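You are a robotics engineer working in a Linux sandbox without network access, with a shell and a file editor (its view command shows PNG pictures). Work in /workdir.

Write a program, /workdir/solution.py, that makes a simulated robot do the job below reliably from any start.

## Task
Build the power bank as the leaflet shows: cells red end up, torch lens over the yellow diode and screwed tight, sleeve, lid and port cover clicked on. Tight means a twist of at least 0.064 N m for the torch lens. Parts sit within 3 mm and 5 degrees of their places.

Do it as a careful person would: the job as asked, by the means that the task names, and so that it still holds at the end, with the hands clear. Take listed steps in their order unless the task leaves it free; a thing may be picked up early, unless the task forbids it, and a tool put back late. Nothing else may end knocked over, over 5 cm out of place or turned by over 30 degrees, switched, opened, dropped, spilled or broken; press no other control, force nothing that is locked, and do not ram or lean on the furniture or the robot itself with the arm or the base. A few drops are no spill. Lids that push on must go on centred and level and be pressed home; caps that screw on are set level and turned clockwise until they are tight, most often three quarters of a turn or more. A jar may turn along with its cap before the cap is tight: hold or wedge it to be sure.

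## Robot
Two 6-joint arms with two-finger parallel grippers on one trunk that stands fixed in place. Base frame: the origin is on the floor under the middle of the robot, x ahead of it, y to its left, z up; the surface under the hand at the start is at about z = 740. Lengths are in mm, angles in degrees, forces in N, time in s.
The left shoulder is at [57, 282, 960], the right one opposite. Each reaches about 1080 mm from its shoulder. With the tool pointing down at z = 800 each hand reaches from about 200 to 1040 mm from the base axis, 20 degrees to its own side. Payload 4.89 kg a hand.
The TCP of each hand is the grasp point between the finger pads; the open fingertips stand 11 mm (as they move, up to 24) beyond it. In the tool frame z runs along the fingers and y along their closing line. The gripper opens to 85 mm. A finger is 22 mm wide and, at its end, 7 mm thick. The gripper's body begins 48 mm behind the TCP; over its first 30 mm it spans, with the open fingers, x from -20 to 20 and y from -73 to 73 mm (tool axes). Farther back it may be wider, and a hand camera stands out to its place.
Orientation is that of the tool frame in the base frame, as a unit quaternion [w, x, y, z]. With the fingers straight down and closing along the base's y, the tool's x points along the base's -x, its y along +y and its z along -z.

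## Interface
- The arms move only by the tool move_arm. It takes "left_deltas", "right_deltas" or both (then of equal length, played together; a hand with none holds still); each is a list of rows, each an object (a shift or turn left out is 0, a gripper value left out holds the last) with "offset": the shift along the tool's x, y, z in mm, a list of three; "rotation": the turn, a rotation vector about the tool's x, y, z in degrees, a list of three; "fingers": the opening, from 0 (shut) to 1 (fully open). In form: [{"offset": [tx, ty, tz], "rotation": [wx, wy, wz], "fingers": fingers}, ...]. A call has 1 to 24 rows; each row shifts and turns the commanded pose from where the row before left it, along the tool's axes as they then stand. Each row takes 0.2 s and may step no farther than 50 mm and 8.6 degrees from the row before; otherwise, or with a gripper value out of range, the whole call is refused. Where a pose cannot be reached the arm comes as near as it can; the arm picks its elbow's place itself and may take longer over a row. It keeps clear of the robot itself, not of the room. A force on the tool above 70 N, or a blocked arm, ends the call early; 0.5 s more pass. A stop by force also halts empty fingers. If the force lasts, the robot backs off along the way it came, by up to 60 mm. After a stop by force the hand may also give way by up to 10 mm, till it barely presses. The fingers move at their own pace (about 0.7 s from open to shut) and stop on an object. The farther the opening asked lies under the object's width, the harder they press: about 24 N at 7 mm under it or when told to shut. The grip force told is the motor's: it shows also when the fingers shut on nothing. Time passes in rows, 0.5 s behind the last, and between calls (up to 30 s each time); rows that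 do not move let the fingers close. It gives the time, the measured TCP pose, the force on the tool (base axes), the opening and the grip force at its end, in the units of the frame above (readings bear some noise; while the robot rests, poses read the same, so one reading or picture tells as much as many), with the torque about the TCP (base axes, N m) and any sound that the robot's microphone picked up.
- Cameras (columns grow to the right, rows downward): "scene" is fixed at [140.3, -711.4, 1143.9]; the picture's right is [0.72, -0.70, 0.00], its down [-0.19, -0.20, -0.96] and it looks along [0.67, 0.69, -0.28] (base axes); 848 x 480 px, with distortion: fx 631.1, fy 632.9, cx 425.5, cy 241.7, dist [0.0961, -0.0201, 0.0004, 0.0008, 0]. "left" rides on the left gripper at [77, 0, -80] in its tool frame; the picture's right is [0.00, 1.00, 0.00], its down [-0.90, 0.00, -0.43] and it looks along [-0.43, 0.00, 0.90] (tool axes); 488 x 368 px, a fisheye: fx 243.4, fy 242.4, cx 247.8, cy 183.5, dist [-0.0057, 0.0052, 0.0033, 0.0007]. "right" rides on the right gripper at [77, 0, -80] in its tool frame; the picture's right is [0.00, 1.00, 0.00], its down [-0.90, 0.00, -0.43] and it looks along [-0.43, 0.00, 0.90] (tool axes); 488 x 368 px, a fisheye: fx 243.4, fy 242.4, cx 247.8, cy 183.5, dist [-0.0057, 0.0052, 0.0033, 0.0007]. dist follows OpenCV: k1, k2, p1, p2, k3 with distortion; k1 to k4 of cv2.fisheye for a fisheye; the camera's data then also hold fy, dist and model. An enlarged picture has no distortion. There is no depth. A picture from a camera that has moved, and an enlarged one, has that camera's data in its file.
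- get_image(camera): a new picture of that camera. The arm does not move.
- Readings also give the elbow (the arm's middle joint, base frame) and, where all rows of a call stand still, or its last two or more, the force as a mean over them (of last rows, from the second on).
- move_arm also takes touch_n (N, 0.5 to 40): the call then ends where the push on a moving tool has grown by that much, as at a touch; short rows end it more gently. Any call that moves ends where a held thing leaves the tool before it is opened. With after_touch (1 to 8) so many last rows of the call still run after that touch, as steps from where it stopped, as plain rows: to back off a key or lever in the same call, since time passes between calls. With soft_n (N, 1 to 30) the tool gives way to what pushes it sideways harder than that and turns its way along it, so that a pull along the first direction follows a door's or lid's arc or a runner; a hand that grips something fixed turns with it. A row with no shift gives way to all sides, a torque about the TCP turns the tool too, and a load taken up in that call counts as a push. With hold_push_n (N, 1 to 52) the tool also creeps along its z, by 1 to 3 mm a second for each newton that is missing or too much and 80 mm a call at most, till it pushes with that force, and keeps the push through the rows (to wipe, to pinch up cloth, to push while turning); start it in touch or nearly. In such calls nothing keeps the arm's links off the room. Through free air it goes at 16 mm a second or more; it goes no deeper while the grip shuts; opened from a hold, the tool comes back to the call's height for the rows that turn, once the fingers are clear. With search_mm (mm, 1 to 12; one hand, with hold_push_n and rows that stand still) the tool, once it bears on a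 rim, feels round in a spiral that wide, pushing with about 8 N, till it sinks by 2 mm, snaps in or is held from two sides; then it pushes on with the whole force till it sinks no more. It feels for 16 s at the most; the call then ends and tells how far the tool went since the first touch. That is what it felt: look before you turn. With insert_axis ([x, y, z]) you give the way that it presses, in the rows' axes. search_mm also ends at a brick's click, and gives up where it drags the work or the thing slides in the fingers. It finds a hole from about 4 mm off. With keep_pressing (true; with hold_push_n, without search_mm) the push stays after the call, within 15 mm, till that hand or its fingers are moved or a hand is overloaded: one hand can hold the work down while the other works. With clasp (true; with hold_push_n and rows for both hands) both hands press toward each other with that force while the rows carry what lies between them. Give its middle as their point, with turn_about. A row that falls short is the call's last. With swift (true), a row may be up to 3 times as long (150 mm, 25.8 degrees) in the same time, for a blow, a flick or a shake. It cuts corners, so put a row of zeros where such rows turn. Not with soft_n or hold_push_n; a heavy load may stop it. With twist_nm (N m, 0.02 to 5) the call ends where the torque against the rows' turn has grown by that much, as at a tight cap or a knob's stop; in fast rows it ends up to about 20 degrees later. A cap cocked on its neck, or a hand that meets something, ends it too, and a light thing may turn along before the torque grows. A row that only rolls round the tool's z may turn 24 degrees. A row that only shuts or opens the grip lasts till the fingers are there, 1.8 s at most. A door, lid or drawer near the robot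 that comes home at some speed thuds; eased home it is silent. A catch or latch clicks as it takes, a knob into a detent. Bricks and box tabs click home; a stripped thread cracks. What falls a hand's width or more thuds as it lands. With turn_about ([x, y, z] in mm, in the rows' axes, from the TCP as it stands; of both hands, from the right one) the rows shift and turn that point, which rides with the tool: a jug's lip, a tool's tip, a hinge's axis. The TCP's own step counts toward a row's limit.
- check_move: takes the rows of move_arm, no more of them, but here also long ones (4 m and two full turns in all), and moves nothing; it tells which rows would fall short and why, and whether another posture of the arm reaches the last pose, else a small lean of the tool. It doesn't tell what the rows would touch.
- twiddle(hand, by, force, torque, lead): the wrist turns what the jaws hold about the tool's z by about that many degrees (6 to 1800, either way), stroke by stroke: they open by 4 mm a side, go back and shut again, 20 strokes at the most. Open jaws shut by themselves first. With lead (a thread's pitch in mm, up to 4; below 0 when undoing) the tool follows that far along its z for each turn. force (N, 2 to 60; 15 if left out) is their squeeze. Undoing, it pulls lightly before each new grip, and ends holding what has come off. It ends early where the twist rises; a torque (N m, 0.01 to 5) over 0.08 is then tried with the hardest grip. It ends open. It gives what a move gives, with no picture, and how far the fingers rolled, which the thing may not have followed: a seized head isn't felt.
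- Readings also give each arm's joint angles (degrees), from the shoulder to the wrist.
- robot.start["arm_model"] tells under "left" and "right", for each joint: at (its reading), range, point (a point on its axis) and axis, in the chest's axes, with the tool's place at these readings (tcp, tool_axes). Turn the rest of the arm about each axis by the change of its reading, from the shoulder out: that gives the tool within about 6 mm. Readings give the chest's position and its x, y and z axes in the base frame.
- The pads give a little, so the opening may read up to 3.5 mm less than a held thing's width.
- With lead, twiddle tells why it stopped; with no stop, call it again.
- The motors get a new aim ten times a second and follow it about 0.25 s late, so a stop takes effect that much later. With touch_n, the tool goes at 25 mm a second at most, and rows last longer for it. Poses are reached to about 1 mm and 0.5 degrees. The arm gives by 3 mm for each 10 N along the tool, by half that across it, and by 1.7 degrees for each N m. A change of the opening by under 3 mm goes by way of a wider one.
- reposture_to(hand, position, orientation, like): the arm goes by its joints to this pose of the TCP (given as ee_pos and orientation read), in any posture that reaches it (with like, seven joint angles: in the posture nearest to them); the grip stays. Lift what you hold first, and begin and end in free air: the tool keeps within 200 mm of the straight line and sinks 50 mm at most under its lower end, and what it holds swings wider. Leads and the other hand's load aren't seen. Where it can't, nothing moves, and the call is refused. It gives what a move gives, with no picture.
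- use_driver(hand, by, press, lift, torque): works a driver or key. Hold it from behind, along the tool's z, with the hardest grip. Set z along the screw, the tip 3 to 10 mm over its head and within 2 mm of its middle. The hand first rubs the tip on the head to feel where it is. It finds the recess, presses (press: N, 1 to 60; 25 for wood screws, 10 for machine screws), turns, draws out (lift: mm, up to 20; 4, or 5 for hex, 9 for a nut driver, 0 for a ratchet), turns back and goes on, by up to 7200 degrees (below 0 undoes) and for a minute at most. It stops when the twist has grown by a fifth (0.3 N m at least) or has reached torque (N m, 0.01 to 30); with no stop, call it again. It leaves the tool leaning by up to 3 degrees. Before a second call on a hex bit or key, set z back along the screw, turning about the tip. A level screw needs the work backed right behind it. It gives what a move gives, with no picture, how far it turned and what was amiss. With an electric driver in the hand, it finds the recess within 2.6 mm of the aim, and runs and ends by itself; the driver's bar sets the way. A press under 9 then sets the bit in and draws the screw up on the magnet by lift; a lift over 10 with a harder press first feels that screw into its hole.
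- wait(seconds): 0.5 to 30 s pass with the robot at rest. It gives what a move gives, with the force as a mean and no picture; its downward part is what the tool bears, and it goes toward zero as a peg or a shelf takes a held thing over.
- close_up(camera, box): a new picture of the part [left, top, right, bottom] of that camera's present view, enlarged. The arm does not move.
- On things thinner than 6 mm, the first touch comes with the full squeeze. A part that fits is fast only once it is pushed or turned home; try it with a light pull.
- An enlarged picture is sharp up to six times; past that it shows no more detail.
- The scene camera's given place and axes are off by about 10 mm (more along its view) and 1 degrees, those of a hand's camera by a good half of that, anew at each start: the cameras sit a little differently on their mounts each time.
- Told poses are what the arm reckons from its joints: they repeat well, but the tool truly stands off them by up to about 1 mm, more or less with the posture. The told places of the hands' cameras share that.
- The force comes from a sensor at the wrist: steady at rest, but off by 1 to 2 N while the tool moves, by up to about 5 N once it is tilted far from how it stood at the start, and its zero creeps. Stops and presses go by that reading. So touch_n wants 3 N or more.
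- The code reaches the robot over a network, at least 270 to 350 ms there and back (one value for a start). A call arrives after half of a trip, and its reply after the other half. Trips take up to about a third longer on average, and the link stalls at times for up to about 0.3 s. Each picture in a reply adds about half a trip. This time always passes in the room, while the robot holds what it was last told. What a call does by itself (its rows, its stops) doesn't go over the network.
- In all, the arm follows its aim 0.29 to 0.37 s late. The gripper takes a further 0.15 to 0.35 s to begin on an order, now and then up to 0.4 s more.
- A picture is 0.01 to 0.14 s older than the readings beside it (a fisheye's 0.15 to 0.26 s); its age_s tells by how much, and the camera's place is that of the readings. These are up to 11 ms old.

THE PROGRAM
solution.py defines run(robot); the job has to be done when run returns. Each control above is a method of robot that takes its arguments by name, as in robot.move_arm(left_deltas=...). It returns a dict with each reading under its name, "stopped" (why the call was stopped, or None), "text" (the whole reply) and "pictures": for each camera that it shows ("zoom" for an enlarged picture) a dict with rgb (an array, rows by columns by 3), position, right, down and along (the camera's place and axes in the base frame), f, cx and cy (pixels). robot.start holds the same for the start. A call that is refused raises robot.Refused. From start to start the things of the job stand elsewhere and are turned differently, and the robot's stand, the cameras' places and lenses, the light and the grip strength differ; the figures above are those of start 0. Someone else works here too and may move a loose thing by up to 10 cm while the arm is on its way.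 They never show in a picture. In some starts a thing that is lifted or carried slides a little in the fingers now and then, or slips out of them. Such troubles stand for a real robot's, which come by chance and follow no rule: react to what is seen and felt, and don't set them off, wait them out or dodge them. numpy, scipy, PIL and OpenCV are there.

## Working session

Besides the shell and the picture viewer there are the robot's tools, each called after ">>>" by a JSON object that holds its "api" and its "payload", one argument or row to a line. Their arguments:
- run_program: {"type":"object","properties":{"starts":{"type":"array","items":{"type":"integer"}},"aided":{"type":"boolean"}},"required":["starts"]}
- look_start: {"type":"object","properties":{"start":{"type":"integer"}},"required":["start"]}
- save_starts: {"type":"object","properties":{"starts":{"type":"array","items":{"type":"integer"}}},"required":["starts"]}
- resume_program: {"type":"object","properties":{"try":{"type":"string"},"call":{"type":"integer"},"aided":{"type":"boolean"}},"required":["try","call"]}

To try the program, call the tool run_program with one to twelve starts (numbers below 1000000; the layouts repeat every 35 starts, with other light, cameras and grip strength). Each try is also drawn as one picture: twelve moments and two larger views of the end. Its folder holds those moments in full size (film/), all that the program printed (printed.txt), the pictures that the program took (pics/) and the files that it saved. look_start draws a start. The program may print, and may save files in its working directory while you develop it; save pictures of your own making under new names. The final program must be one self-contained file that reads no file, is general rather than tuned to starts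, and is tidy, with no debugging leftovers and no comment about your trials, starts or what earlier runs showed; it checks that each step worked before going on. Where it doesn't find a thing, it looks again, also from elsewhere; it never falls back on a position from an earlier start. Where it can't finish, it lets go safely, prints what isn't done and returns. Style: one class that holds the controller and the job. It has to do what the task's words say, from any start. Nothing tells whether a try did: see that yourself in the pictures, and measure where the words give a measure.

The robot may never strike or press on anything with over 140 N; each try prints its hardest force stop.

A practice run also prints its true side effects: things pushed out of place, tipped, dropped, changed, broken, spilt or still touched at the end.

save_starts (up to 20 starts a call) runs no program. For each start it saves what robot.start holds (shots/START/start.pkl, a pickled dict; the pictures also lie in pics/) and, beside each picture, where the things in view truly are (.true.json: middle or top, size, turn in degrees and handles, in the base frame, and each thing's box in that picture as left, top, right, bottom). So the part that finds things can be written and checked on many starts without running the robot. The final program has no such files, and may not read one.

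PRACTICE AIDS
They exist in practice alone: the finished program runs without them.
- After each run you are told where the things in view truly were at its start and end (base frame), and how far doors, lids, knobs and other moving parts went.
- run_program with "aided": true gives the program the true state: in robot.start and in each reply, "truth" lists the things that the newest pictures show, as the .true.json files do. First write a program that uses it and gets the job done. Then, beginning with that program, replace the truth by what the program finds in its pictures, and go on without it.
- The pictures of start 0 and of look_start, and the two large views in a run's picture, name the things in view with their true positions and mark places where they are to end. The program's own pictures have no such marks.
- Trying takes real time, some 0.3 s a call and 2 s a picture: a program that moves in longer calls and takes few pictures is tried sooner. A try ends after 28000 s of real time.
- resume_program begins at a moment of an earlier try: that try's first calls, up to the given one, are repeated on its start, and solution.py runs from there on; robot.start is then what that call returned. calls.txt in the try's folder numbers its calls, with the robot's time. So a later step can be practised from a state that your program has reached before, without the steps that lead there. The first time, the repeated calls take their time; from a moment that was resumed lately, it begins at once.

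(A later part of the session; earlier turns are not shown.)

```bash
cd /workdir; cat src/a_geometry.py src/b_parts.py
```

```text
"""Builds the power bank of the leaflet with two arms and their hand cameras.

Lengths are in mm, angles in degrees and forces in N. Poses are 4 x 4 matrices. A part's own
frame lies in the middle of its underside, with x along its long side and z up.
"""
import itertools
import re
from types import SimpleNamespace as Record

import cv2
import numpy as np
from scipy.optimize import least_squares
from scipy.spatial.transform import Rotation

inv = np.linalg.inv
norm = np.linalg.norm

UP = np.array([0.0, 0.0, 1.0])
FINGERS_DOWN = np.diag([-1.0, 1.0, -1.0, 1.0])


# Poses

def frame(position, axes):
    pose = np.eye(4)
    pose[:3, :3], pose[:3, 3] = axes, position
    return pose


def rigid(x=0.0, y=0.0, z=0.0, yaw=0.0, pitch=0.0):
    cy, sy = np.cos(np.radians(yaw)), np.sin(np.radians(yaw))
    cp, sp = np.cos(np.radians(pitch)), np.sin(np.radians(pitch))
    return np.array([[cy * cp, -sy, cy * sp, x], [sy * cp, cy, sy * sp, y],
                     [-sp, 0, cp, z], [0, 0, 0, 1]])


def nudge(change):
    """The pose of a shift and a rotation vector, given as six numbers."""
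    return frame(change[:3], cv2.Rodrigues(np.radians(change[3:6]))[0])


def shifted(pose, shift):
    return frame(pose[:3, 3] + shift, pose[:3, :3])


def carried(pose, points):
    return np.asarray(points) @ pose[:3, :3].T + pose[:3, 3]


def unit(vectors):
    return vectors / (norm(vectors, axis=-1, keepdims=True) + 1e-12)


def turn_between(first, second):
    """The rotation vector from one pose to another, in the first one's axes."""
    return Rotation.from_matrix(first[:3, :3].T @ second[:3, :3]).as_rotvec(degrees=True)


def heading(vector):
    return np.degrees(np.arctan2(vector[1], vector[0]))


def slant(first, second=UP):
    return np.degrees(np.arccos(np.clip(first @ second, -1, 1)))


def wrapped(angle):
    return (angle + 180) % 360 - 180


# Solids: rows of middle (3), axes (9), half sizes (3) and whether it is a cylinder (1)

NOTHING = np.empty((0, 16))


def block(xs, ys, zs, cylinder=False):
    spans = np.array([xs, ys, zs], float)
    return np.r_[spans.mean(1), np.eye(3).ravel(), abs(spans[:, 1] - spans[:, 0]) / 2, cylinder][None]


def slab(length, width, low, high, x=0.0, y=0.0, cylinder=False):
    return block((x - length / 2, x + length / 2), (y - width / 2, y + width / 2), (low, high), cylinder)


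def post(diameter, low, high, x=0.0, y=0.0):
    return slab(diameter, diameter, low, high, x, y, cylinder=True)


def walls(length, width, low, high, thickness):
    return np.vstack([slab(thickness, width, low, high, x=s * (length - thickness) / 2) for s in (-1, 1)]
                     + [slab(length, thickness, low, high, y=s * (width - thickness) / 2) for s in (-1, 1)])


def posed(pose, solids):
    axes = solids[:, 3:12].reshape(-1, 3) @ pose[:3, :3].T
    return np.c_[carried(pose, solids[:, :3]), axes.reshape(-1, 9), solids[:, 12:]]


def grown(solids, margin):
    return np.c_[solids[:, :12], np.maximum(solids[:, 12:15] + margin, 0.01), solids[:, 15]]


def extent(solids, directions):
    """How far each solid reaches from its middle along each of its directions."""
    spans = abs(directions @ solids[:, 3:12].reshape(-1, 3, 3).transpose(0, 2, 1)) * solids[:, None, 12:15]
    across = np.where(solids[:, 15:] > 0, np.hypot(spans[..., 0], spans[..., 1]), spans[..., 0] + spans[..., 1])
    return across + spans[..., 2]


def lowest(solids):
    return (solids[:, 2] - extent(solids, UP[None, None])[:, 0]).min()


def clearance(movers, obstacles, enough=30.0):
    """A lower bound of the distance between two sets of solids; below zero they overlap."""
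    sizes = [extent(solids, np.eye(3)[None]) for solids in (movers, obstacles)]
    rough = abs(movers[:, None, :3] - obstacles[None, :, :3]) - sizes[0][:, None] - sizes[1][None]
    i, j = np.nonzero(rough.max(2) < enough)
    if not len(i):
        return enough
    first, second = movers[i], obstacles[j]
    a, b = first[:, 3:12].reshape(-1, 3, 3), second[:, 3:12].reshape(-1, 3, 3)
    crossed = unit(np.cross(a[:, :, None], b[:, None]).reshape(-1, 9, 3))
    directions = np.concatenate([a, b, crossed], 1)
    apart = abs((directions * (first[:, None, :3] - second[:, None, :3])).sum(2))
    gaps = apart - extent(first, directions) - extent(second, directions)
    return min(enough, np.where(norm(directions, axis=2) > 0.5, gaps, -np.inf).max(1).min())


def hidden(points, eye, solids):
    """Which of the points the solids hide from the eye."""
    around, size = np.vstack([points, eye]), extent(solids, np.eye(3)[None])
    solids = solids[((solids[:, :3] + size > around.min(0)) & (solids[:, :3] - size < around.max(0))).all(1)]
    axes = solids[:, 3:12].reshape(-1, 3, 3)
    start = np.einsum("sij,sj->si", axes, eye - solids[:, :3]) / solids[:, 12:15]
    ray = ((points - eye) @ axes.reshape(-1, 3).T).reshape(len(points), len(solids), 3) / solids[:, 12:15] + 1e-12
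    low, high = (-np.sign(ray) - start) / ray, (np.sign(ray) - start) / ray
    enter, leave = np.maximum(low.max(2), 0), np.minimum(high.min(2), 0.995)
    nearest = -(ray[..., :2] * start[:, :2]).sum(2) / (ray[..., :2] ** 2).sum(2)
    off_axis = norm(start[:, :2] + np.clip(nearest, enter, leave)[..., None] * ray[..., :2], axis=2)
    return ((enter < leave) & ((solids[:, 15] == 0) | (off_axis < 1))).any(1)


# Edges: rows of point (3), tangent (3), the normal of a face that has to show (3) and of one that must not (3),
# the colour that is stronger inside (3), the radius of a curved silhouette, its weight, its play and the least
# purity of that colour (1 each)

BRIGHT = np.array([1, 1, 1]) / 3
RED = np.array([1.0, -1.0, 0.0])
GREEN = np.array([-1.0, 1.0, 0.0])
BLUE = np.array([-1.0, 0.0, 1.0])
WHITE = np.array([0.0, 0.0, 1.0])
WARM = np.array([1.0, 0.0, 0.0])
NEAR, FAR = 1, -1


def edges(points, tangents, colour, side=0, face=UP, back=0 * UP, radius=0.0, weight=1.0, play=0.3, purity=-1.0):
    """Edges on a face, or those of a level rim that show on its near or its far side."""
    tangents = np.broadcast_to(unit(np.asarray(tangents, float)), points.shape)
    outward, column = np.cross(tangents, UP), np.ones((len(points), 1))
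    face, back = {0: (face, back), NEAR: (outward, back), FAR: (face, outward)}[side]
    return np.c_[points, tangents, column * face, column * back, column * (*colour, radius, weight, play, purity)]


def moved(pose, rows):
    return np.c_[carried(pose, rows[:, :3]), (rows[:, 3:12].reshape(-1, 3) @ pose[:3, :3].T).reshape(-1, 9), rows[:, 12:]]


def line(start, end, colour, spacing=4.0, **style):
    way = np.subtract(end, start)
    count = max(2, round(norm(way) / spacing))
    return edges(start + (np.arange(count)[:, None] + 0.5) / count * way, way, colour, **style)


def ring(radius, z, colour, x=0.0, y=0.0, count=12, **style):
    angles = (np.arange(count) + 0.5) * 2 * np.pi / count
    cos, sin = np.cos(angles), np.sin(angles)
    return edges(np.c_[x + radius * cos, y + radius * sin, z + 0 * cos], np.c_[-sin, cos, 0 * cos], colour, **style)


def border(length, width, z, colour, corner=4.0, x=0.0, y=0.0, **style):
    a, b = length / 2, width / 2
    sides = [((corner - a, -b), (a - corner, -b)), ((a, corner - b), (a, b - corner)),
             ((a - corner, b), (corner - a, b)), ((-a, b - corner), (-a, corner - b))]
    return np.vstack([line((x + p[0], y + p[1], z), (x + q[0], y + q[1], z), colour, **style) for p, q in sides])


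def outline(length, width, low, high, colour, **style):
    return np.vstack([border(length, width, high, colour, side=FAR, **style),
                      border(length, width, low, colour, side=NEAR, **style)])


def box_silhouette(size, colour, low=0.0, rounding=0.0, **style):
    """The edges of a box against what is behind it, from whichever side it is seen."""
    rows, half = [], np.divide(size, 2)
    for face, back in itertools.permutations(np.vstack([np.eye(3), -np.eye(3)]), 2):
        way = np.cross(face, back)
        if way.any():
            radius = rounding * abs(way[2])
            middle, span = (face + back) * (half - radius) + (low + half[2]) * UP, way * np.maximum(half - 3, 1)
            rows.append(line(middle - span, middle + span, colour, face=face, back=back, radius=radius, play=0.7, **style))
    return np.vstack(rows)


def flanks(radius, low, high, colour, **style):
    """The two straight edges of a cylinder."""
    return np.vstack([line(a * UP, b * UP, colour, face=0 * UP, radius=radius, **style) for a, b in ((low, high), (high, low))])


def cylinder_silhouette(radius, height, colour, **style):
    end = np.vstack([ring(radius, height / 2, colour, count=20, side=FAR, play=0.7, **style),
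                     ring(radius, -height / 2, colour, count=20, side=NEAR, back=-UP, play=0.7, **style)])
    return np.vstack([moved(rigid(z=height / 2, pitch=pitch), end) for pitch in (0, 180)]
                     + [flanks(radius, 1, height - 1, colour, play=0.5, **style)])


def underneath(rows):
    return moved(rigid(pitch=180), rows)


def printed_frame(length, width, z, **style):
    return np.vstack([border(length + s, width + s, z, s * BRIGHT, play=1.0, weight=0.6, **style) for s in (-1, 1)])


BORES = [(21.4 * i, 10.7 * j) for j in (1, -1) for i in range(-2, 3)]
PEGS = (-32.1, 32.1)
NECK, PORTS = 38.0, -26.2


def plate_edges(colour):
    pads = np.vstack([ring(5.05, 2.2, -colour, x, y) for x, y in BORES])
    return [outline(107, 42.8, 0, 2, colour), pads[abs(pads[:, 3]) > 0.6]]


def jig_edges():
    blocks = outline(129.3, 64.75, 2.4, 6.6, RED, corner=1.5, spacing=2, radius=1)
    return [blocks[(abs(blocks[:, 0]) > 42) & (abs(blocks[:, 1]) > 14)]]


def cell_top(x=0.0, y=0.0, play=0.3):
    return np.vstack([ring(7.5, 65.5, RED, x, y, 20, play=play), ring(4.1, 66, -RED, x, y, play=play)])


def cell_side():
    green = dict(play=0.6, purity=0.05)
    return np.vstack([ring(9.1, 59.7, RED, count=32, side=NEAR, play=0.6, purity=0.25),
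                      flanks(9, 60, 63.5, RED, spacing=2, purity=0.25), flanks(9, 2, 58, GREEN, **green),
                      ring(8.8, 1.5, GREEN, count=24, side=NEAR, back=-UP, **green),
                      underneath(ring(8.8, -1.5, GREEN, count=24, side=FAR, **green))])


def logo():
    """The two lines of white print, which tell the sleeve's top from its bottom."""
    lines = np.vstack([line((x * half, -26, z), (-x * half, -26, z), WHITE, 2.5, face=np.array([0, -1, 0]), play=0.6)
                       for half, z, x in ((26, 27.6, -1), (26, 35.1, 1), (24, 45.4, -1), (24, 56.2, 1))])
    return np.vstack([lines, moved(rigid(yaw=180), lines)])


def make_model(edge_sets, solids, height):
    return Record(edges=np.vstack(edge_sets), solids=grown(solids, -1), height=height, relief=10)


def kind(name, height, period, solids, *looks, all_round=()):
    """A kind of part: the turn after which it is the same again, its solids and its edges.

    looks are ways in which it shows from above; all_round serves when it has fallen over.
    """
    solids = np.vstack(solids)
    return Record(name=name, height=height, period=period, solids=solids,
                  looks=[make_model(look, solids, height) for look in looks],
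                  all_round=make_model(all_round, solids, height) if all_round else None)


def deep_holder(free):
    """The deep holder of which only the free bores look dark."""
    filled = len(BORES) - len(free)
    bores = [ring(9.6, 30, -BRIGHT, x, y, 12 + filled) for x, y in free]
    webs = [slab(110, 2, 0, 30)] + [slab(2, 46, 0, 30, x + 10.7) for x, _ in BORES[:4]]
    return kind("deep holder", 30, 180, [walls(110, 46, 0, 30, 2)] + webs,
                bores + [border(110, 46, 30, -BRIGHT, side=FAR, weight=0 if filled else 0.5)],
                all_round=bores + [box_silhouette((110, 46, 30), -BRIGHT)])


CONTACT_HOLES = np.vstack([ring(5.2, 11.5, -WHITE, x, y, 8) for x, y in BORES])
KINDS = {kind.name: kind for kind in (
    kind("jig", 7, 180, [slab(130, 66, 0, 5), walls(116, 52, 0, 10, 2)], jig_edges()),
    kind("minus plate", 2, 180, [slab(107, 42.8, 0, 2)], plate_edges(BLUE)),
    deep_holder(BORES),
    kind("cell", 65, 0, [post(18, 0, 65)],
         [cell_top(), ring(9, 1.6, GREEN, count=24, side=NEAR, weight=0), flanks(9.2, 2, 54, GREEN, weight=0)],
         all_round=[cell_side(), ring(7.5, 65.3, RED, count=8, weight=0.5)]),
    kind("cell pack", 65, 180, [slab(104, 40, 0, 65)], [cell_top(x, y, 1.0) for x, y in BORES]),
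    kind("shallow holder", 11.5, 180,
         [walls(110, 46, 0, 11.5, 2), slab(110, 46, 9.5, 11.5)] + [post(4, 11.5, 19.5, x) for x in PEGS],
         [CONTACT_HOLES, border(110, 46, 11.5, WHITE)],
         all_round=[CONTACT_HOLES, box_silhouette((110, 46, 11.5), WHITE)]
         + [underneath(ring(9.5, 0, -WHITE, x, y)) for x, y in BORES]),
    kind("plus plate", 2, 180, [slab(107, 42.8, 0, 2)], plate_edges(RED)),
    kind("circuit board", 1.6, 360, [slab(98, 36, 0, 1.6), post(11.6, 1.6, 4.5, 42.4)],
         [outline(98.1, 36.2, 1, 1.7, GREEN, corner=2), ring(5.5, 5.4, WARM, 42.4, count=24, side=FAR),
          ring(5.5, 1.6, WARM, 42.4, count=24, side=NEAR)]),
    kind("sleeve", 74, 180, [walls(116, 52, 0, 74, 2)],
         [outline(116.1, 51.7, 0.5, 74.1, RED, corner=6), border(111.2, 46.7, 74, -WARM, corner=5)],
         all_round=[box_silhouette((116, 52, 73.2), RED, 0.4, 6), logo()]),
    kind("lid", 14, 360, [slab(116, 52, 0, 14), post(14, 14, 20, NECK)],
         [border(115.9, 51.5, 13.5, -BRIGHT, corner=6, side=FAR), ring(6.9, 20.1, BRIGHT, NECK, count=20, side=FAR),
          printed_frame(27.9, 35, 14, x=-25.9)]
         + [printed_frame(12.3, 5.4, 14, x=-25.9, y=y, corner=1.5) for y in (-6.6, 6.6)],
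         all_round=[box_silhouette((116, 51.6, 9), -BRIGHT, 4.5, 4), printed_frame(27.9, 35, 14, x=-25.9)]),
    kind("torch lens", 15, 0, [post(25, 0, 14)],
         [ring(9.5, 15.1, 3 * GREEN, count=24), ring(11.8, 14.9, BLUE + BRIGHT / 3, count=24, side=FAR)],
         [ring(11.95, 14.3, WHITE, count=24)],
         all_round=[cylinder_silhouette(12.2, 14.5, BLUE + BRIGHT / 3), underneath(ring(8, 0, -BRIGHT, count=20))]),
    kind("port cover", 4, 180, [slab(34, 26, 0, 4), slab(24, 12, 4, 14)], [outline(33.6, 25.8, 1, 4.2, RED, spacing=2)],
         all_round=[box_silhouette((33.8, 25.8, 4), RED, spacing=2), box_silhouette((24, 12, 10), RED, 4, spacing=2, weight=0.3)]),
)}
```

```bash
cd /workdir; cat src/c_vision.py src/d_robot.py
```

```text
# Matching edge models to pictures

def make_view(picture, mount, blockers):
    """A close-up with the camera's corrected pose and the solids that may block its sight."""
    left, _, right = np.linalg.svd(np.array([picture["right"], picture["down"], picture["along"]]).T)
    camera = frame(picture["position"], left @ right) @ mount
    image = cv2.GaussianBlur(picture["rgb"].astype(np.float32), (0, 0), 0.8)
    return Record(image=image, camera=camera, f=picture["f"], centre=(picture["cx"], picture["cy"]), blockers=blockers)


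def pixels(view, points):
    seen = carried(inv(view.camera), points)
    return view.centre + view.f * seen[..., :2] / np.maximum(seen[..., 2:], 1.0)


def framed(view, points):
    spots = pixels(view, points)
    return ((spots > 3) & (spots < np.array(view.image.shape[1::-1]) - 4)).all(-1)


def colours_at(view, points, image=None):
    spots = pixels(view, points).astype(np.float32)
    if not spots.size:
        return np.zeros(points.shape)
    return cv2.remap(view.image if image is None else image, spots, None, cv2.INTER_LINEAR,
                     borderMode=cv2.BORDER_REPLICATE)


def facing_edges(view, model, pose):
    """The model's edges as the camera would see them; normals lie across the line of sight."""
    points, tangents, faces, backs, colours, radii, weights, plays, purities = np.split(
        moved(pose, model.edges), [3, 6, 9, 12, 15, 16, 17, 18], axis=1)
    sight = view.camera[:3, 3] - points
    shows = ((faces * sight).sum(1) >= 0) & ((backs * sight).sum(1) <= 0)
    normals = unit(np.cross(tangents, sight))
    return Record(points=(points + radii * normals)[shows], tangents=tangents[shows], normals=normals[shows],
                  colours=colours[shows], weights=weights[shows, 0], plays=plays[shows, 0], purities=purities[shows, 0],
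                  pixel=norm(sight[shows], axis=1) / view.f)


def find_edges(view, model, pose, reach, blockers):
    """How far from each edge of the model, along its normal, the picture shows that edge."""
    seen = facing_edges(view, model, pose)
    blockers = np.vstack([blockers, view.blockers, posed(pose, model.solids)])
    seen.visible = framed(view, seen.points) & ~hidden(seen.points + 0.5 * pose[:3, 2], view.camera[:3, 3], blockers)
    reach = np.maximum(reach, 2 * seen.pixel)[:, None]
    offsets = np.linspace(-1, 1, 33) * reach
    track = seen.points[:, None] + offsets[..., None] * seen.normals[:, None]

    def contrast(direction, beside=0.0):
        step = (seen.pixel[:, None] * direction)[:, None]
        change = colours_at(view, track + beside - step) - colours_at(view, track + beside + step)
        return (change * seen.colours[:, None]).sum(2)

    along = (seen.pixel[:, None] * seen.tangents)[:, None]
    across = (contrast(seen.normals, along) + contrast(seen.normals, -along)) / 2
    peaks = (across[:, 1:-1] >= across[:, :-2]) & (across[:, 1:-1] > across[:, 2:])
    best = 1 + np.argmax(peaks * across[:, 1:-1] * np.exp(-np.linspace(-1, 1, 31) ** 2), 1)
    rows = np.arange(len(best))
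    before, peak, after = (across[rows, best + k] for k in (-1, 0, 1))
    between = np.clip((before - after) / np.minimum(before - 2 * peak + after, -1e-6) / 2, -1, 1)
    seen.offsets = offsets[rows, best] + between * reach[:, 0] / 16
    inside = colours_at(view, (track[rows, best] - 2 * seen.pixel[:, None] * seen.normals)[:, None])[:, 0] + 1
    pure = (inside * seen.colours).sum(1) >= seen.purities * (inside * abs(seen.colours)).sum(1) - 0.01
    seen.found = (seen.visible & pure & peaks[rows, best - 1] & (peak > 3)
                  & (abs(contrast(seen.tangents)[rows, best]) < 0.7 * peak))
    return seen


def robust_step(slopes, offsets, scale, spread, drift):
    """The change that best removes the offsets, given how far each unknown is expected to drift."""
    change = np.zeros(len(spread))
    noise = 0.15 * np.sqrt(max(len(offsets), 20) / 20)
    for _ in range(5):
        weights = 1 / (1 + ((offsets - slopes @ change) / scale) ** 2) / noise ** 2
        change = np.linalg.solve(slopes.T * weights @ slopes + np.diag(spread ** -2.0),
                                 slopes.T * weights @ offsets - drift / spread ** 2)
    return change


def edge_slopes(seen, pose):
    """How each found edge moves along its normal as everything shifts and turns about the pose."""
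    normals, points = seen.normals[seen.found] @ pose[:3, :3], carried(inv(pose), seen.points[seen.found])
    return np.c_[normals, np.radians(np.cross(points, normals))]


def fit_model(views, model, pose, spread, others, mount_spread=None, reaches=(3, 2, 1.5, 1, 0.7, 0.7), least=0.4):
    """Refines a pose, and on request the camera's mount.

    The score is the share of the visible edges that agree; at least the given share of all edges counts as visible.
    """
    spread = np.r_[spread, [1e-4] * 6 if mount_spread is None else mount_spread]
    drift, mount = np.zeros(12), np.eye(4)
    for reach in reaches:
        slopes, offsets, agreeing, visible, facing = [], [], 0, 0, 0
        for view in views:
            view = Record(**{**vars(view), "camera": view.camera @ mount})
            seen = find_edges(view, model, pose, reach, others)
            slopes.append(np.c_[edge_slopes(seen, pose), -edge_slopes(seen, view.camera)])
            offsets.append(seen.offsets[seen.found])
            agreeing += seen.weights @ (seen.found & (abs(seen.offsets) < seen.plays + 0.6 * seen.pixel))
            visible += seen.weights @ seen.visible
            facing += seen.weights.sum()
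        change = robust_step(np.vstack(slopes), np.concatenate(offsets), reach / 3, spread, drift)
        pose, mount, drift = pose @ nudge(change[:6]), mount @ nudge(change[6:]), drift + change
    return Record(pose=pose, mount=mount, score=agreeing / max(visible, least * facing, 1), visible=visible / max(facing, 1))


def merit(fit):
    return fit.score * (2 + fit.visible)


def propose(view, model, guess, radius, yaws, count):
    """Poses within a radius of the guess, in its plane, at which the picture resembles the model."""
    size = norm(model.edges[:, :2], axis=1).max() + 3
    step = (0.7 if size < 30 else 1.5) * (1.4 if radius > 100 else 1)
    plane = guess @ rigid(z=model.height)
    half, span = int(size / step) + 1, int(radius / step)
    ticks = np.arange(-half - span, half + span + 1) * step
    ground = carried(plane, np.dstack([*np.meshgrid(ticks, ticks), np.zeros((len(ticks),) * 2)]))
    blur = 0.4 * step * view.f / norm(view.camera[:3, 3] - plane[:3, 3])
    flat = colours_at(view, ground, cv2.GaussianBlur(view.image, (0, 0), blur))
    inside = framed(view, ground)[..., None]
    fields, scores, eye = {}, [], carried(inv(plane), view.camera[:3, 3])
    for yaw in yaws:
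        seen = facing_edges(view, model, guess @ rigid(yaw=yaw))
        points, tangents = carried(inv(plane), seen.points), seen.tangents @ plane[:3, :3]
        level = (abs(points[:, 2]) < model.relief) & (seen.weights > 0)
        points = points + (eye - points) * (points[:, 2:] / (points[:, 2:] - eye[2]))
        cells = np.clip(np.round(points[:, :2] / step).astype(int) + half, 0, 2 * half)
        score = np.zeros((2 * span + 1,) * 2, np.float32)
        for colour in map(tuple, np.unique(seen.colours[level], axis=0)):
            if colour not in fields:
                slope = np.dstack(np.gradient(flat @ colour)[::-1]) * inside
                slope /= np.hypot(norm(slope, axis=2, keepdims=True), 3)
                fields[colour] = cv2.GaussianBlur(slope.astype(np.float32), (0, 0), 0.7)
            mine = level & (seen.colours == colour).all(1)
            template = np.zeros((2 * half + 1, 2 * half + 1, 2), np.float32)
            np.add.at(template, (cells[mine, 1], cells[mine, 0]), np.c_[-tangents[mine, 1], tangents[mine, 0]])
            score += cv2.matchTemplate(fields[colour], template, cv2.TM_CCORR) / level.sum()
        scores.append(score)
    best = np.max(scores, 0)
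    rows, columns = np.nonzero((best >= cv2.dilate(best, np.ones((9, 9)))) & (best > 0.2))
    return [guess @ rigid((columns[k] - span) * step, (rows[k] - span) * step,
                          yaw=yaws[np.argmax([score[rows[k], columns[k]] for score in scores])])
            for k in np.argsort(-best[rows, columns])[:count]]


def size_of(kind):
    return norm(kind.solids[:, 12:15].max(0))


def middle_of(kind, pose):
    return carried(pose, kind.height / 2 * UP)


def resting(kind, turn):
    """The pose over the ground of a part that is turned that way and touches it."""
    x, y, _ = middle_of(kind, turn)
    return shifted(turn, (-x, -y, -lowest(posed(turn, kind.solids))))


def swung(kind, pose, turn):
    """The pose turned about the part's middle."""
    return pose @ rigid(z=kind.height / 2) @ nudge([0, 0, 0, *turn]) @ rigid(z=-kind.height / 2)


def fit_freely(views, kind, model, pose, others, reaches):
    spread = [15, 15, 15, 20, 20, 20 if kind.period else 0.001]
    fit = fit_model(views, model, pose, spread, others, reaches=reaches)
    fit.model, fit.merit = model, merit(fit) * (0.9 if model is kind.all_round else 1)
    return fit


def glimpses(view, kind, grounds, radius, others):
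    """How a part that may lie any way up on one of the grounds fits a picture."""
    turns = [(0, 50, 0), (0, 90, 0), (0, 180, 0)] + ([(50, 0, 0), (90, 0, 0)] if kind.period else [])
    ways = [(look, (0, 0, 0)) for look in kind.looks] + [(kind.all_round, turn) for turn in turns if kind.all_round]
    leans = [(0, 0, 0)] + ([(0, 22, 0), (0, -22, 0), (22, 0, 0), (-22, 0, 0)] if size_of(kind) > 40 else [])
    core, fits = grown(kind.solids, -min(kind.height / 4, 4)), []
    for (model, turn), ground in itertools.product(ways, grounds):
        rest = resting(kind, nudge([0, 0, 0, *turn]))
        flat, yaws, swings = model, np.arange(0, kind.period or 1, 5), leans
        if any(turn):
            flat = Record(edges=moved(rest, model.edges), height=1.5 * middle_of(kind, rest)[2], relief=100)
            yaws, swings = np.arange(0, 360, 6), leans + [(0, 0, 180)]
        proposed = [pose @ rest for pose in propose(view, flat, ground, radius, yaws, 30)]
        free = [pose for pose in proposed if clearance(posed(shifted(pose, 8 * UP), core), others) > -3]
        fits += [fit_freely([view], kind, model, swung(kind, pose, swing @ rest[:3, :3]), others, (7, 5, 3, 2, 1.5, 1))
                 for pose in free[:4 if size_of(kind) > 40 else 10] for swing in swings]
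    return fits


def score_if_rocking(views, fit, others):
    """The score of a lying round part, which may have rolled a little from picture to picture."""
    singles = [fit_model([view], fit.model, fit.pose, [2, 2, 0.3, 1, 1, 0.001], others, reaches=(4, 3, 2, 1.5, 1, 1))
               for view in views]
    return max(fit.score, np.median([single.score for single in singles]) - 0.05)


# The hand and the arm

WRIST_TO_TCP, WRIST_LINK, SIDE_OFFSET, FULL_STRETCH = 242.0, 100.0, 134.0, 817.0
PALM = slab(40, 146, -100, -48)
HAND_BODY = np.vstack([PALM, post(76, -150, -88), block((-54, -20), (-20, 20), (-115, -72)),
                       block((38, 101), (-15, 15), (-112, -74)), post(92, -295, -150)])


def finger_length(opening):
    """How far the fingertips stand beyond the TCP."""
    return np.interp(opening, [0, 18, 36, 46, 60, 85], [24.1, 24.4, 23.2, 21.7, 19.1, 11.1])


def finger_solids(opening, closing_to=85.0):
    tip, inner = finger_length(min(opening, closing_to)), min(opening, closing_to) / 2
    sections = ((11, 8, tip - 10, tip), (11, 13, tip - 37, tip - 10), (20, 30, -48, tip - 36))
    return np.vstack([block((-x, x), (side * inner, side * (opening / 2 + thickness)), (back, front))
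                      for side in (-1, 1) for x, thickness, back, front in sections])


def hand_solids(opening, closing_to=85.0):
    return np.vstack([finger_solids(opening, closing_to), HAND_BODY])


def posture(arm, pose):
    """The stretch that is left, the turn of the last joint and the wrist's height over the shoulder."""
    wrist = pose[:3, 3] - WRIST_TO_TCP * pose[:3, 2] - arm.base
    azimuth = np.arctan2(wrist[1], wrist[0]) + arm.side * np.arcsin(SIDE_OFFSET / np.hypot(wrist[0], wrist[1]))
    outward = np.array([np.cos(azimuth), np.sin(azimuth), 0])
    link = unit((pose[:3, 2] @ outward) * UP - pose[2, 2] * outward)
    joint = wrist - WRIST_LINK * link
    return Record(slack=FULL_STRETCH - np.hypot(joint @ outward, joint[2]), outward=outward,
                  roll=np.degrees(np.arctan2(-pose[:3, 1] @ link, -pose[:3, 0] @ link)), height=min(wrist[2], joint[2]))


def within_reach(arm, pose, slack=4.0):
    """The pose, drawn towards the shoulder as far as the arm needs."""
    for _ in range(5):
        joints = posture(arm, pose)
        if joints.slack > slack - 0.1:
            break
        pose = shifted(pose, (joints.slack - slack) * joints.outward)
    return pose


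def between(arm, start, end):
    """Poses from start to end that keep the last joint within its range."""
    rolls = np.array([posture(arm, start).roll, posture(arm, end).roll])
    first, last = start @ rigid(yaw=rolls[0]), end @ rigid(yaw=rolls[1])
    shift, turn = end[:3, 3] - start[:3, 3], turn_between(first, last)
    count = 1 + int(max(norm(shift) / 40, (norm(turn) + abs(rolls[1] - rolls[0])) / 8))
    return [shifted(first, t * shift) @ nudge(np.r_[0, 0, 0, t * turn]) @ rigid(yaw=-rolls @ (1 - t, t))
            for t in np.linspace(0, 1, count + 1)]


def column(arm, pose, rise):
    """Poses that lead from above down to a pose, without moving along the fingers' closing line."""
    way = unit(UP - pose[2, 1] * pose[:3, 1])
    return [within_reach(arm, shifted(pose, way * height), 2)
            for height in np.linspace(rise, 0, 2 + int(max(rise, 0) / 25))]


def rows_through(start, route, step):
    """The rows of move_arm for a route of poses and finger openings, and the pose after each row."""
    rows, reached = [], []
    for end in route:
        if np.isscalar(end):
            rows.append({"fingers": min(end / 85, 1.0)})
            reached.append(start)
            continue
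        shift, turn = end[:3, 3] - start[:3, 3], turn_between(start, end)
        count = 1 + int(max(norm(shift) / (step + 0.01), norm(turn) / 8.4))
        for k in range(count):
            before, after = (shifted(start, shift * t) @ nudge(np.r_[0, 0, 0, turn * t])
                             for t in (k / count, (k + 1) / count))
            rows.append({"offset": (shift @ before[:3, :3] / count).tolist(), "rotation": (turn / count).tolist()})
            reached.append(after)
        start = end
    return rows, reached
```

```bash
cd /workdir; cat src/e_job.py
```

```text
# The job

def grip(width, top, tips, span=0.0, fitting=(-1, -1), base=rigid()):
    """A way to take a part: between faces that far apart and that high, up to span beside their middle.

    tips are the heights of the fingertips, in order of preference. fitting is the hand's greatest tilt and
    shift for fitting the part; without it the grip only serves to move the part. The fingers come down
    the z of the base, a frame in the part's own, and close along its y.
    """
    return Record(width=width, top=top, tips=tips, span=span, fitting=fitting, base=base)


GRIPS = {"minus plate": [grip(42.8, 2, (-2.5, 0.4), 42, (24, 30))],
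         "deep holder": [grip(46, 30, (14, 20), 45, (24, 30))],
         "cell": [grip(18, 65, (49,), fitting=(24, 0))],
         "shallow holder": [grip(46, 11.5, (3, 5.5, 7.5), 45, (24, 30))],
         "plus plate": [grip(42.8, 2, (-2.5, 0.4), 42, (24, 30))],
         "circuit board": [grip(36, 1.6, (-2.5, 0.4), 42, (24, 30))],
         "sleeve": [grip(52, 74, (54,), 45, (16, 15))],
         "lid": [grip(52, 14, (6.5, 1), 45, (16, 15))],
         "torch lens": [grip(25, 14, (3,), fitting=(0, 0))],
         "port cover": [grip(12, 14, (4.2,), fitting=(16, 0)), grip(24, 14, (4.2,), base=rigid(yaw=90))]}


def step(name, on, z, lead, x=0.0, y=0.0, yaw=0.0, ledge=-np.inf, falls=False, clicks=0.0, pull=0.0, screws=False):
    """A part's place over the mat, centred on the part that it goes on.

    lead is how far it slides in, ledge how high over that place the fingertips have to stop,
    falls whether it drops the rest of the way, clicks the hardest push for its catch, and pull
    how far the hand pulls to try that catch.
    """
    return Record(name=name, on=KINDS[on] if isinstance(on, str) else on, offset=rigid(x, y, z, yaw),
                  lead=lead, ledge=ledge, falls=falls, clicks=clicks, pull=pull, screws=screws)


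STEPS = [step("minus plate", "jig", 4, 0, ledge=7.5, falls=True),
         step("deep holder", "jig", 6, 4),
         *[step("cell", deep_holder(BORES[count:]), 6, 12, x, y, ledge=67, falls=True) for count, (x, y) in enumerate(BORES)],
         step("shallow holder", "cell pack", 61.5, 9.5),
         step("plus plate", "shallow holder", 73, 6, ledge=0),
         step("circuit board", "plus plate", 75, 4, ledge=0),
         step("sleeve", "circuit board", 10, 68, clicks=20, pull=3.5),
         step("lid", "sleeve", 79.5, 5, clicks=24, pull=3.5),
         step("torch lens", "lid", 93.5, 7, NECK, screws=True),
         step("port cover", "lid", 93.5, 3, PORTS, yaw=90, clicks=11)]
LEVELS = {"jig": 0.0, "cell pack": 6.0, **{step.name: step.offset[2, 3] for step in STEPS}}
FEELING = [(0, 0), (1, 0), (-1, 0), (0, 1), (0, -1), (1.5, 1.5), (-1.5, 1.5), (-1.5, -1.5), (1.5, -1.5)]
THREAD_LENGTH, THREAD_PITCH = 2.8, 1.0

# The bench around the jig, with x away from the robot and z from the mat up

TABLE_HEIGHT, MAT = 740.0, Record(xs=(-158, 116), ys=(-364, 350), thickness=8.0)
FLOOR = np.vstack([block((-500, 600), (-900, 900), (-60, -MAT.thickness)), block(MAT.xs, MAT.ys, (-30, 0))])
RACK = np.vstack([walls(30, 212, 0, 20, 5)] + [slab(30, 22, 0, 20, y=y) for y in (-63, -21, 21, 63)]
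                 + [slab(30, 12, 0, 20, y=y) for y in (-100, 100)])
STANDS = np.vstack([posed(rigid(x, 216), RACK) for x in (-120, -60)]
                   + [slab(length, 6, 0, 8, x, y + side * apart) for side in (-1, 1)
                      for length, x, y, apart in ((34, -105, -155, 40), (34, -23, -295, 45), (30, 60, -155, 42))])
LEAFLET = posed(rigid(156, 33, -MAT.thickness, pitch=-50.5), block((0, 345), (-212, 212), (-6, 0)))
FURNITURE = np.vstack([LEAFLET, block((165, 375), (-179, 245), (-8, 0)), block((115, 119), (-358, -282), (0, 57)),
                       block((-220, 30), (-700, -389), (-8, 44)), block((-195, 5), (-680, -415), (0, 140)),
                       block((25, 310), (-700, -398), (-8, 15)),
                       block((-120, 180), (366, 600), (-8, 44)), block((-95, 155), (395, 580), (0, 110))])
OVER_THE_JIG = slab(112, 48, 0, 200)
PUT_DOWN_SPOTS = [(x, y) for x in (-235, -300) for y in (0, 130, -130, 260, -260)]

# Where the cameras look, and by how much the hand is turned for it

SURVEYS = [[(x, y, 0) for y in (-290, -100, 90, 280) for x in (-185, 25)],
           [(x, y, 50) for y in (-320, -170, 0, 170, 300) for x in (-90, 140)]]
SEARCH = [(x, y, turn) for turn in (0, 60, -60) for y in (200, 380, 0, -200, -380) for x in (-90, 100, -300)]
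FAR_SEARCH = [(-280, y, turn) for turn in (0, 60) for y in (580, -580)]

CRUISE_HEIGHT = 82.0
STEEPEST_TILT = 55.0
GOOD_SCORE, FAIR_SCORE, FAINT_SCORE = 0.75, 0.68, 0.5
LENS_TORQUE = 0.095
ATTEMPTS = 14

UPRIGHT, UPSIDE_DOWN = [rigid()], [rigid(pitch=180)]
ON_END = [rigid(pitch=pitch) for pitch in (90, -90)]
ON_SIDE = [nudge([0, 0, 0, roll, 0, 0]) for roll in (90, -90)]
LEANING = [rigid(pitch=45) @ rigid(yaw=yaw) for yaw in (0, 90, 180, 270)]


def same_poses(kind, pose):
    """All poses in which a part would look the same."""
    return [pose @ rigid(yaw=yaw) for yaw in range(0, 360, kind.period or 15)]


def nearest(poses, wanted):
    return max(poses, key=lambda pose: np.trace(pose[:3, :3].T @ wanted[:3, :3]))


def sits(kind, pose, place, above=2.7):
    """Whether a part is in its place, its underside at most that much too high or too low."""
    error = inv(place) @ nearest(same_poses(kind, pose), place)
    half = kind.solids[:, 12:14].max(0)
    corners = np.array([(x * half[0], y * half[1], 0) for x in (-1, 1) for y in (-1, 1)])
    turn = norm(turn_between(np.eye(4), error)) if kind.period else slant(error[:3, 2])
    return norm(middle_of(kind, error)[:2]) < 2.7 and abs(carried(error, corners)[:, 2]).max() < above and turn < 4


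def downward(tools):
    return tools[tools[:, 2, 2] < -np.cos(np.radians(STEEPEST_TILT))]


def placing_tools(places, hold):
    """Poses of the tool that bring a held part to one of the places with the fingers on either side of it."""
    tools = downward(places @ inv(hold))
    return tools[abs(tools[:, 2, 1]) < 0.2]


def fallen_grips(kind, turn):
    """Ways to take a part that lies turned that way."""
    length, width, top = abs(turn[:3, :3]) @ (*2 * kind.solids[:, 12:14].max(0), kind.height)
    base, tip = rigid(z=kind.height / 2) @ inv(turn) @ rigid(z=-top / 2), max(top / 2 - 7, top - 30)
    return [grip(across, top, (tip, tip + 2.5), max(along / 2 - 12, 6), base=base @ rigid(yaw=yaw))
            for yaw, along, across in ((0, length, width), (90, width, length)) if across < 76]


def grasps(part, fitting):
    """Poses of the tool in a part's frame for fitting it or for only moving it, the handiest first.

    A hand that leans reaches farther; the part then settles square between the fingers.
    """
    kind, up, found = part.kind, part.pose[2, :3], []
    grips = GRIPS[kind.name] + [grip for turn in ON_END + ON_SIDE + UPSIDE_DOWN for grip in fallen_grips(kind, turn)]
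    for grip in (grip for grip in grips if slant(grip.base[:3, 2], up) < 60):
        steepest, farthest = grip.fitting if fitting else (48, grip.span)
        shifts = np.linspace(-grip.span, grip.span, 7) if grip.span else [0]
        yaws = (0, 180) if kind.period == 360 or slant(grip.base[:3, 2]) > 1 else (0,)
        for tilt, lean, shift, (rank, tip), spare, yaw in itertools.product(
                range(-48, 49, 8), (0,) if fitting else (0, -7, 7), shifts, enumerate(grip.tips), (16, 8), yaws):
            sag = (grip.width + spare + 16) / 2 * np.sin(np.radians(abs(lean)))
            if abs(tilt) > steepest or abs(shift) > farthest or lean and (not kind.period or tip + 1.7 * sag > grip.top - 3):
                continue
            middle = grip.base @ rigid(z=tip + sag + 11 * np.sin(np.radians(abs(tilt))), yaw=yaw) @ rigid(shift) @ FINGERS_DOWN
            hand = rigid(pitch=tilt) @ rigid(z=-finger_length(grip.width))
            cost = abs(tilt) / 2.5 + 1.5 * abs(lean) + abs(shift) / 4 + (shift / 15) ** 2 + 3 * rank + (16 - spare) / 2
            found.append(Record(tool=middle @ nudge([0, 0, 0, lean, 0, 0]) @ hand, hold=inv(middle @ hand), cost=cost,
                                width=grip.width, opening=min(grip.width + spare, 85), scrapes=grip.top < 3 and tip > 0))
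    return sorted(found, key=lambda grasp: grasp.cost)
```

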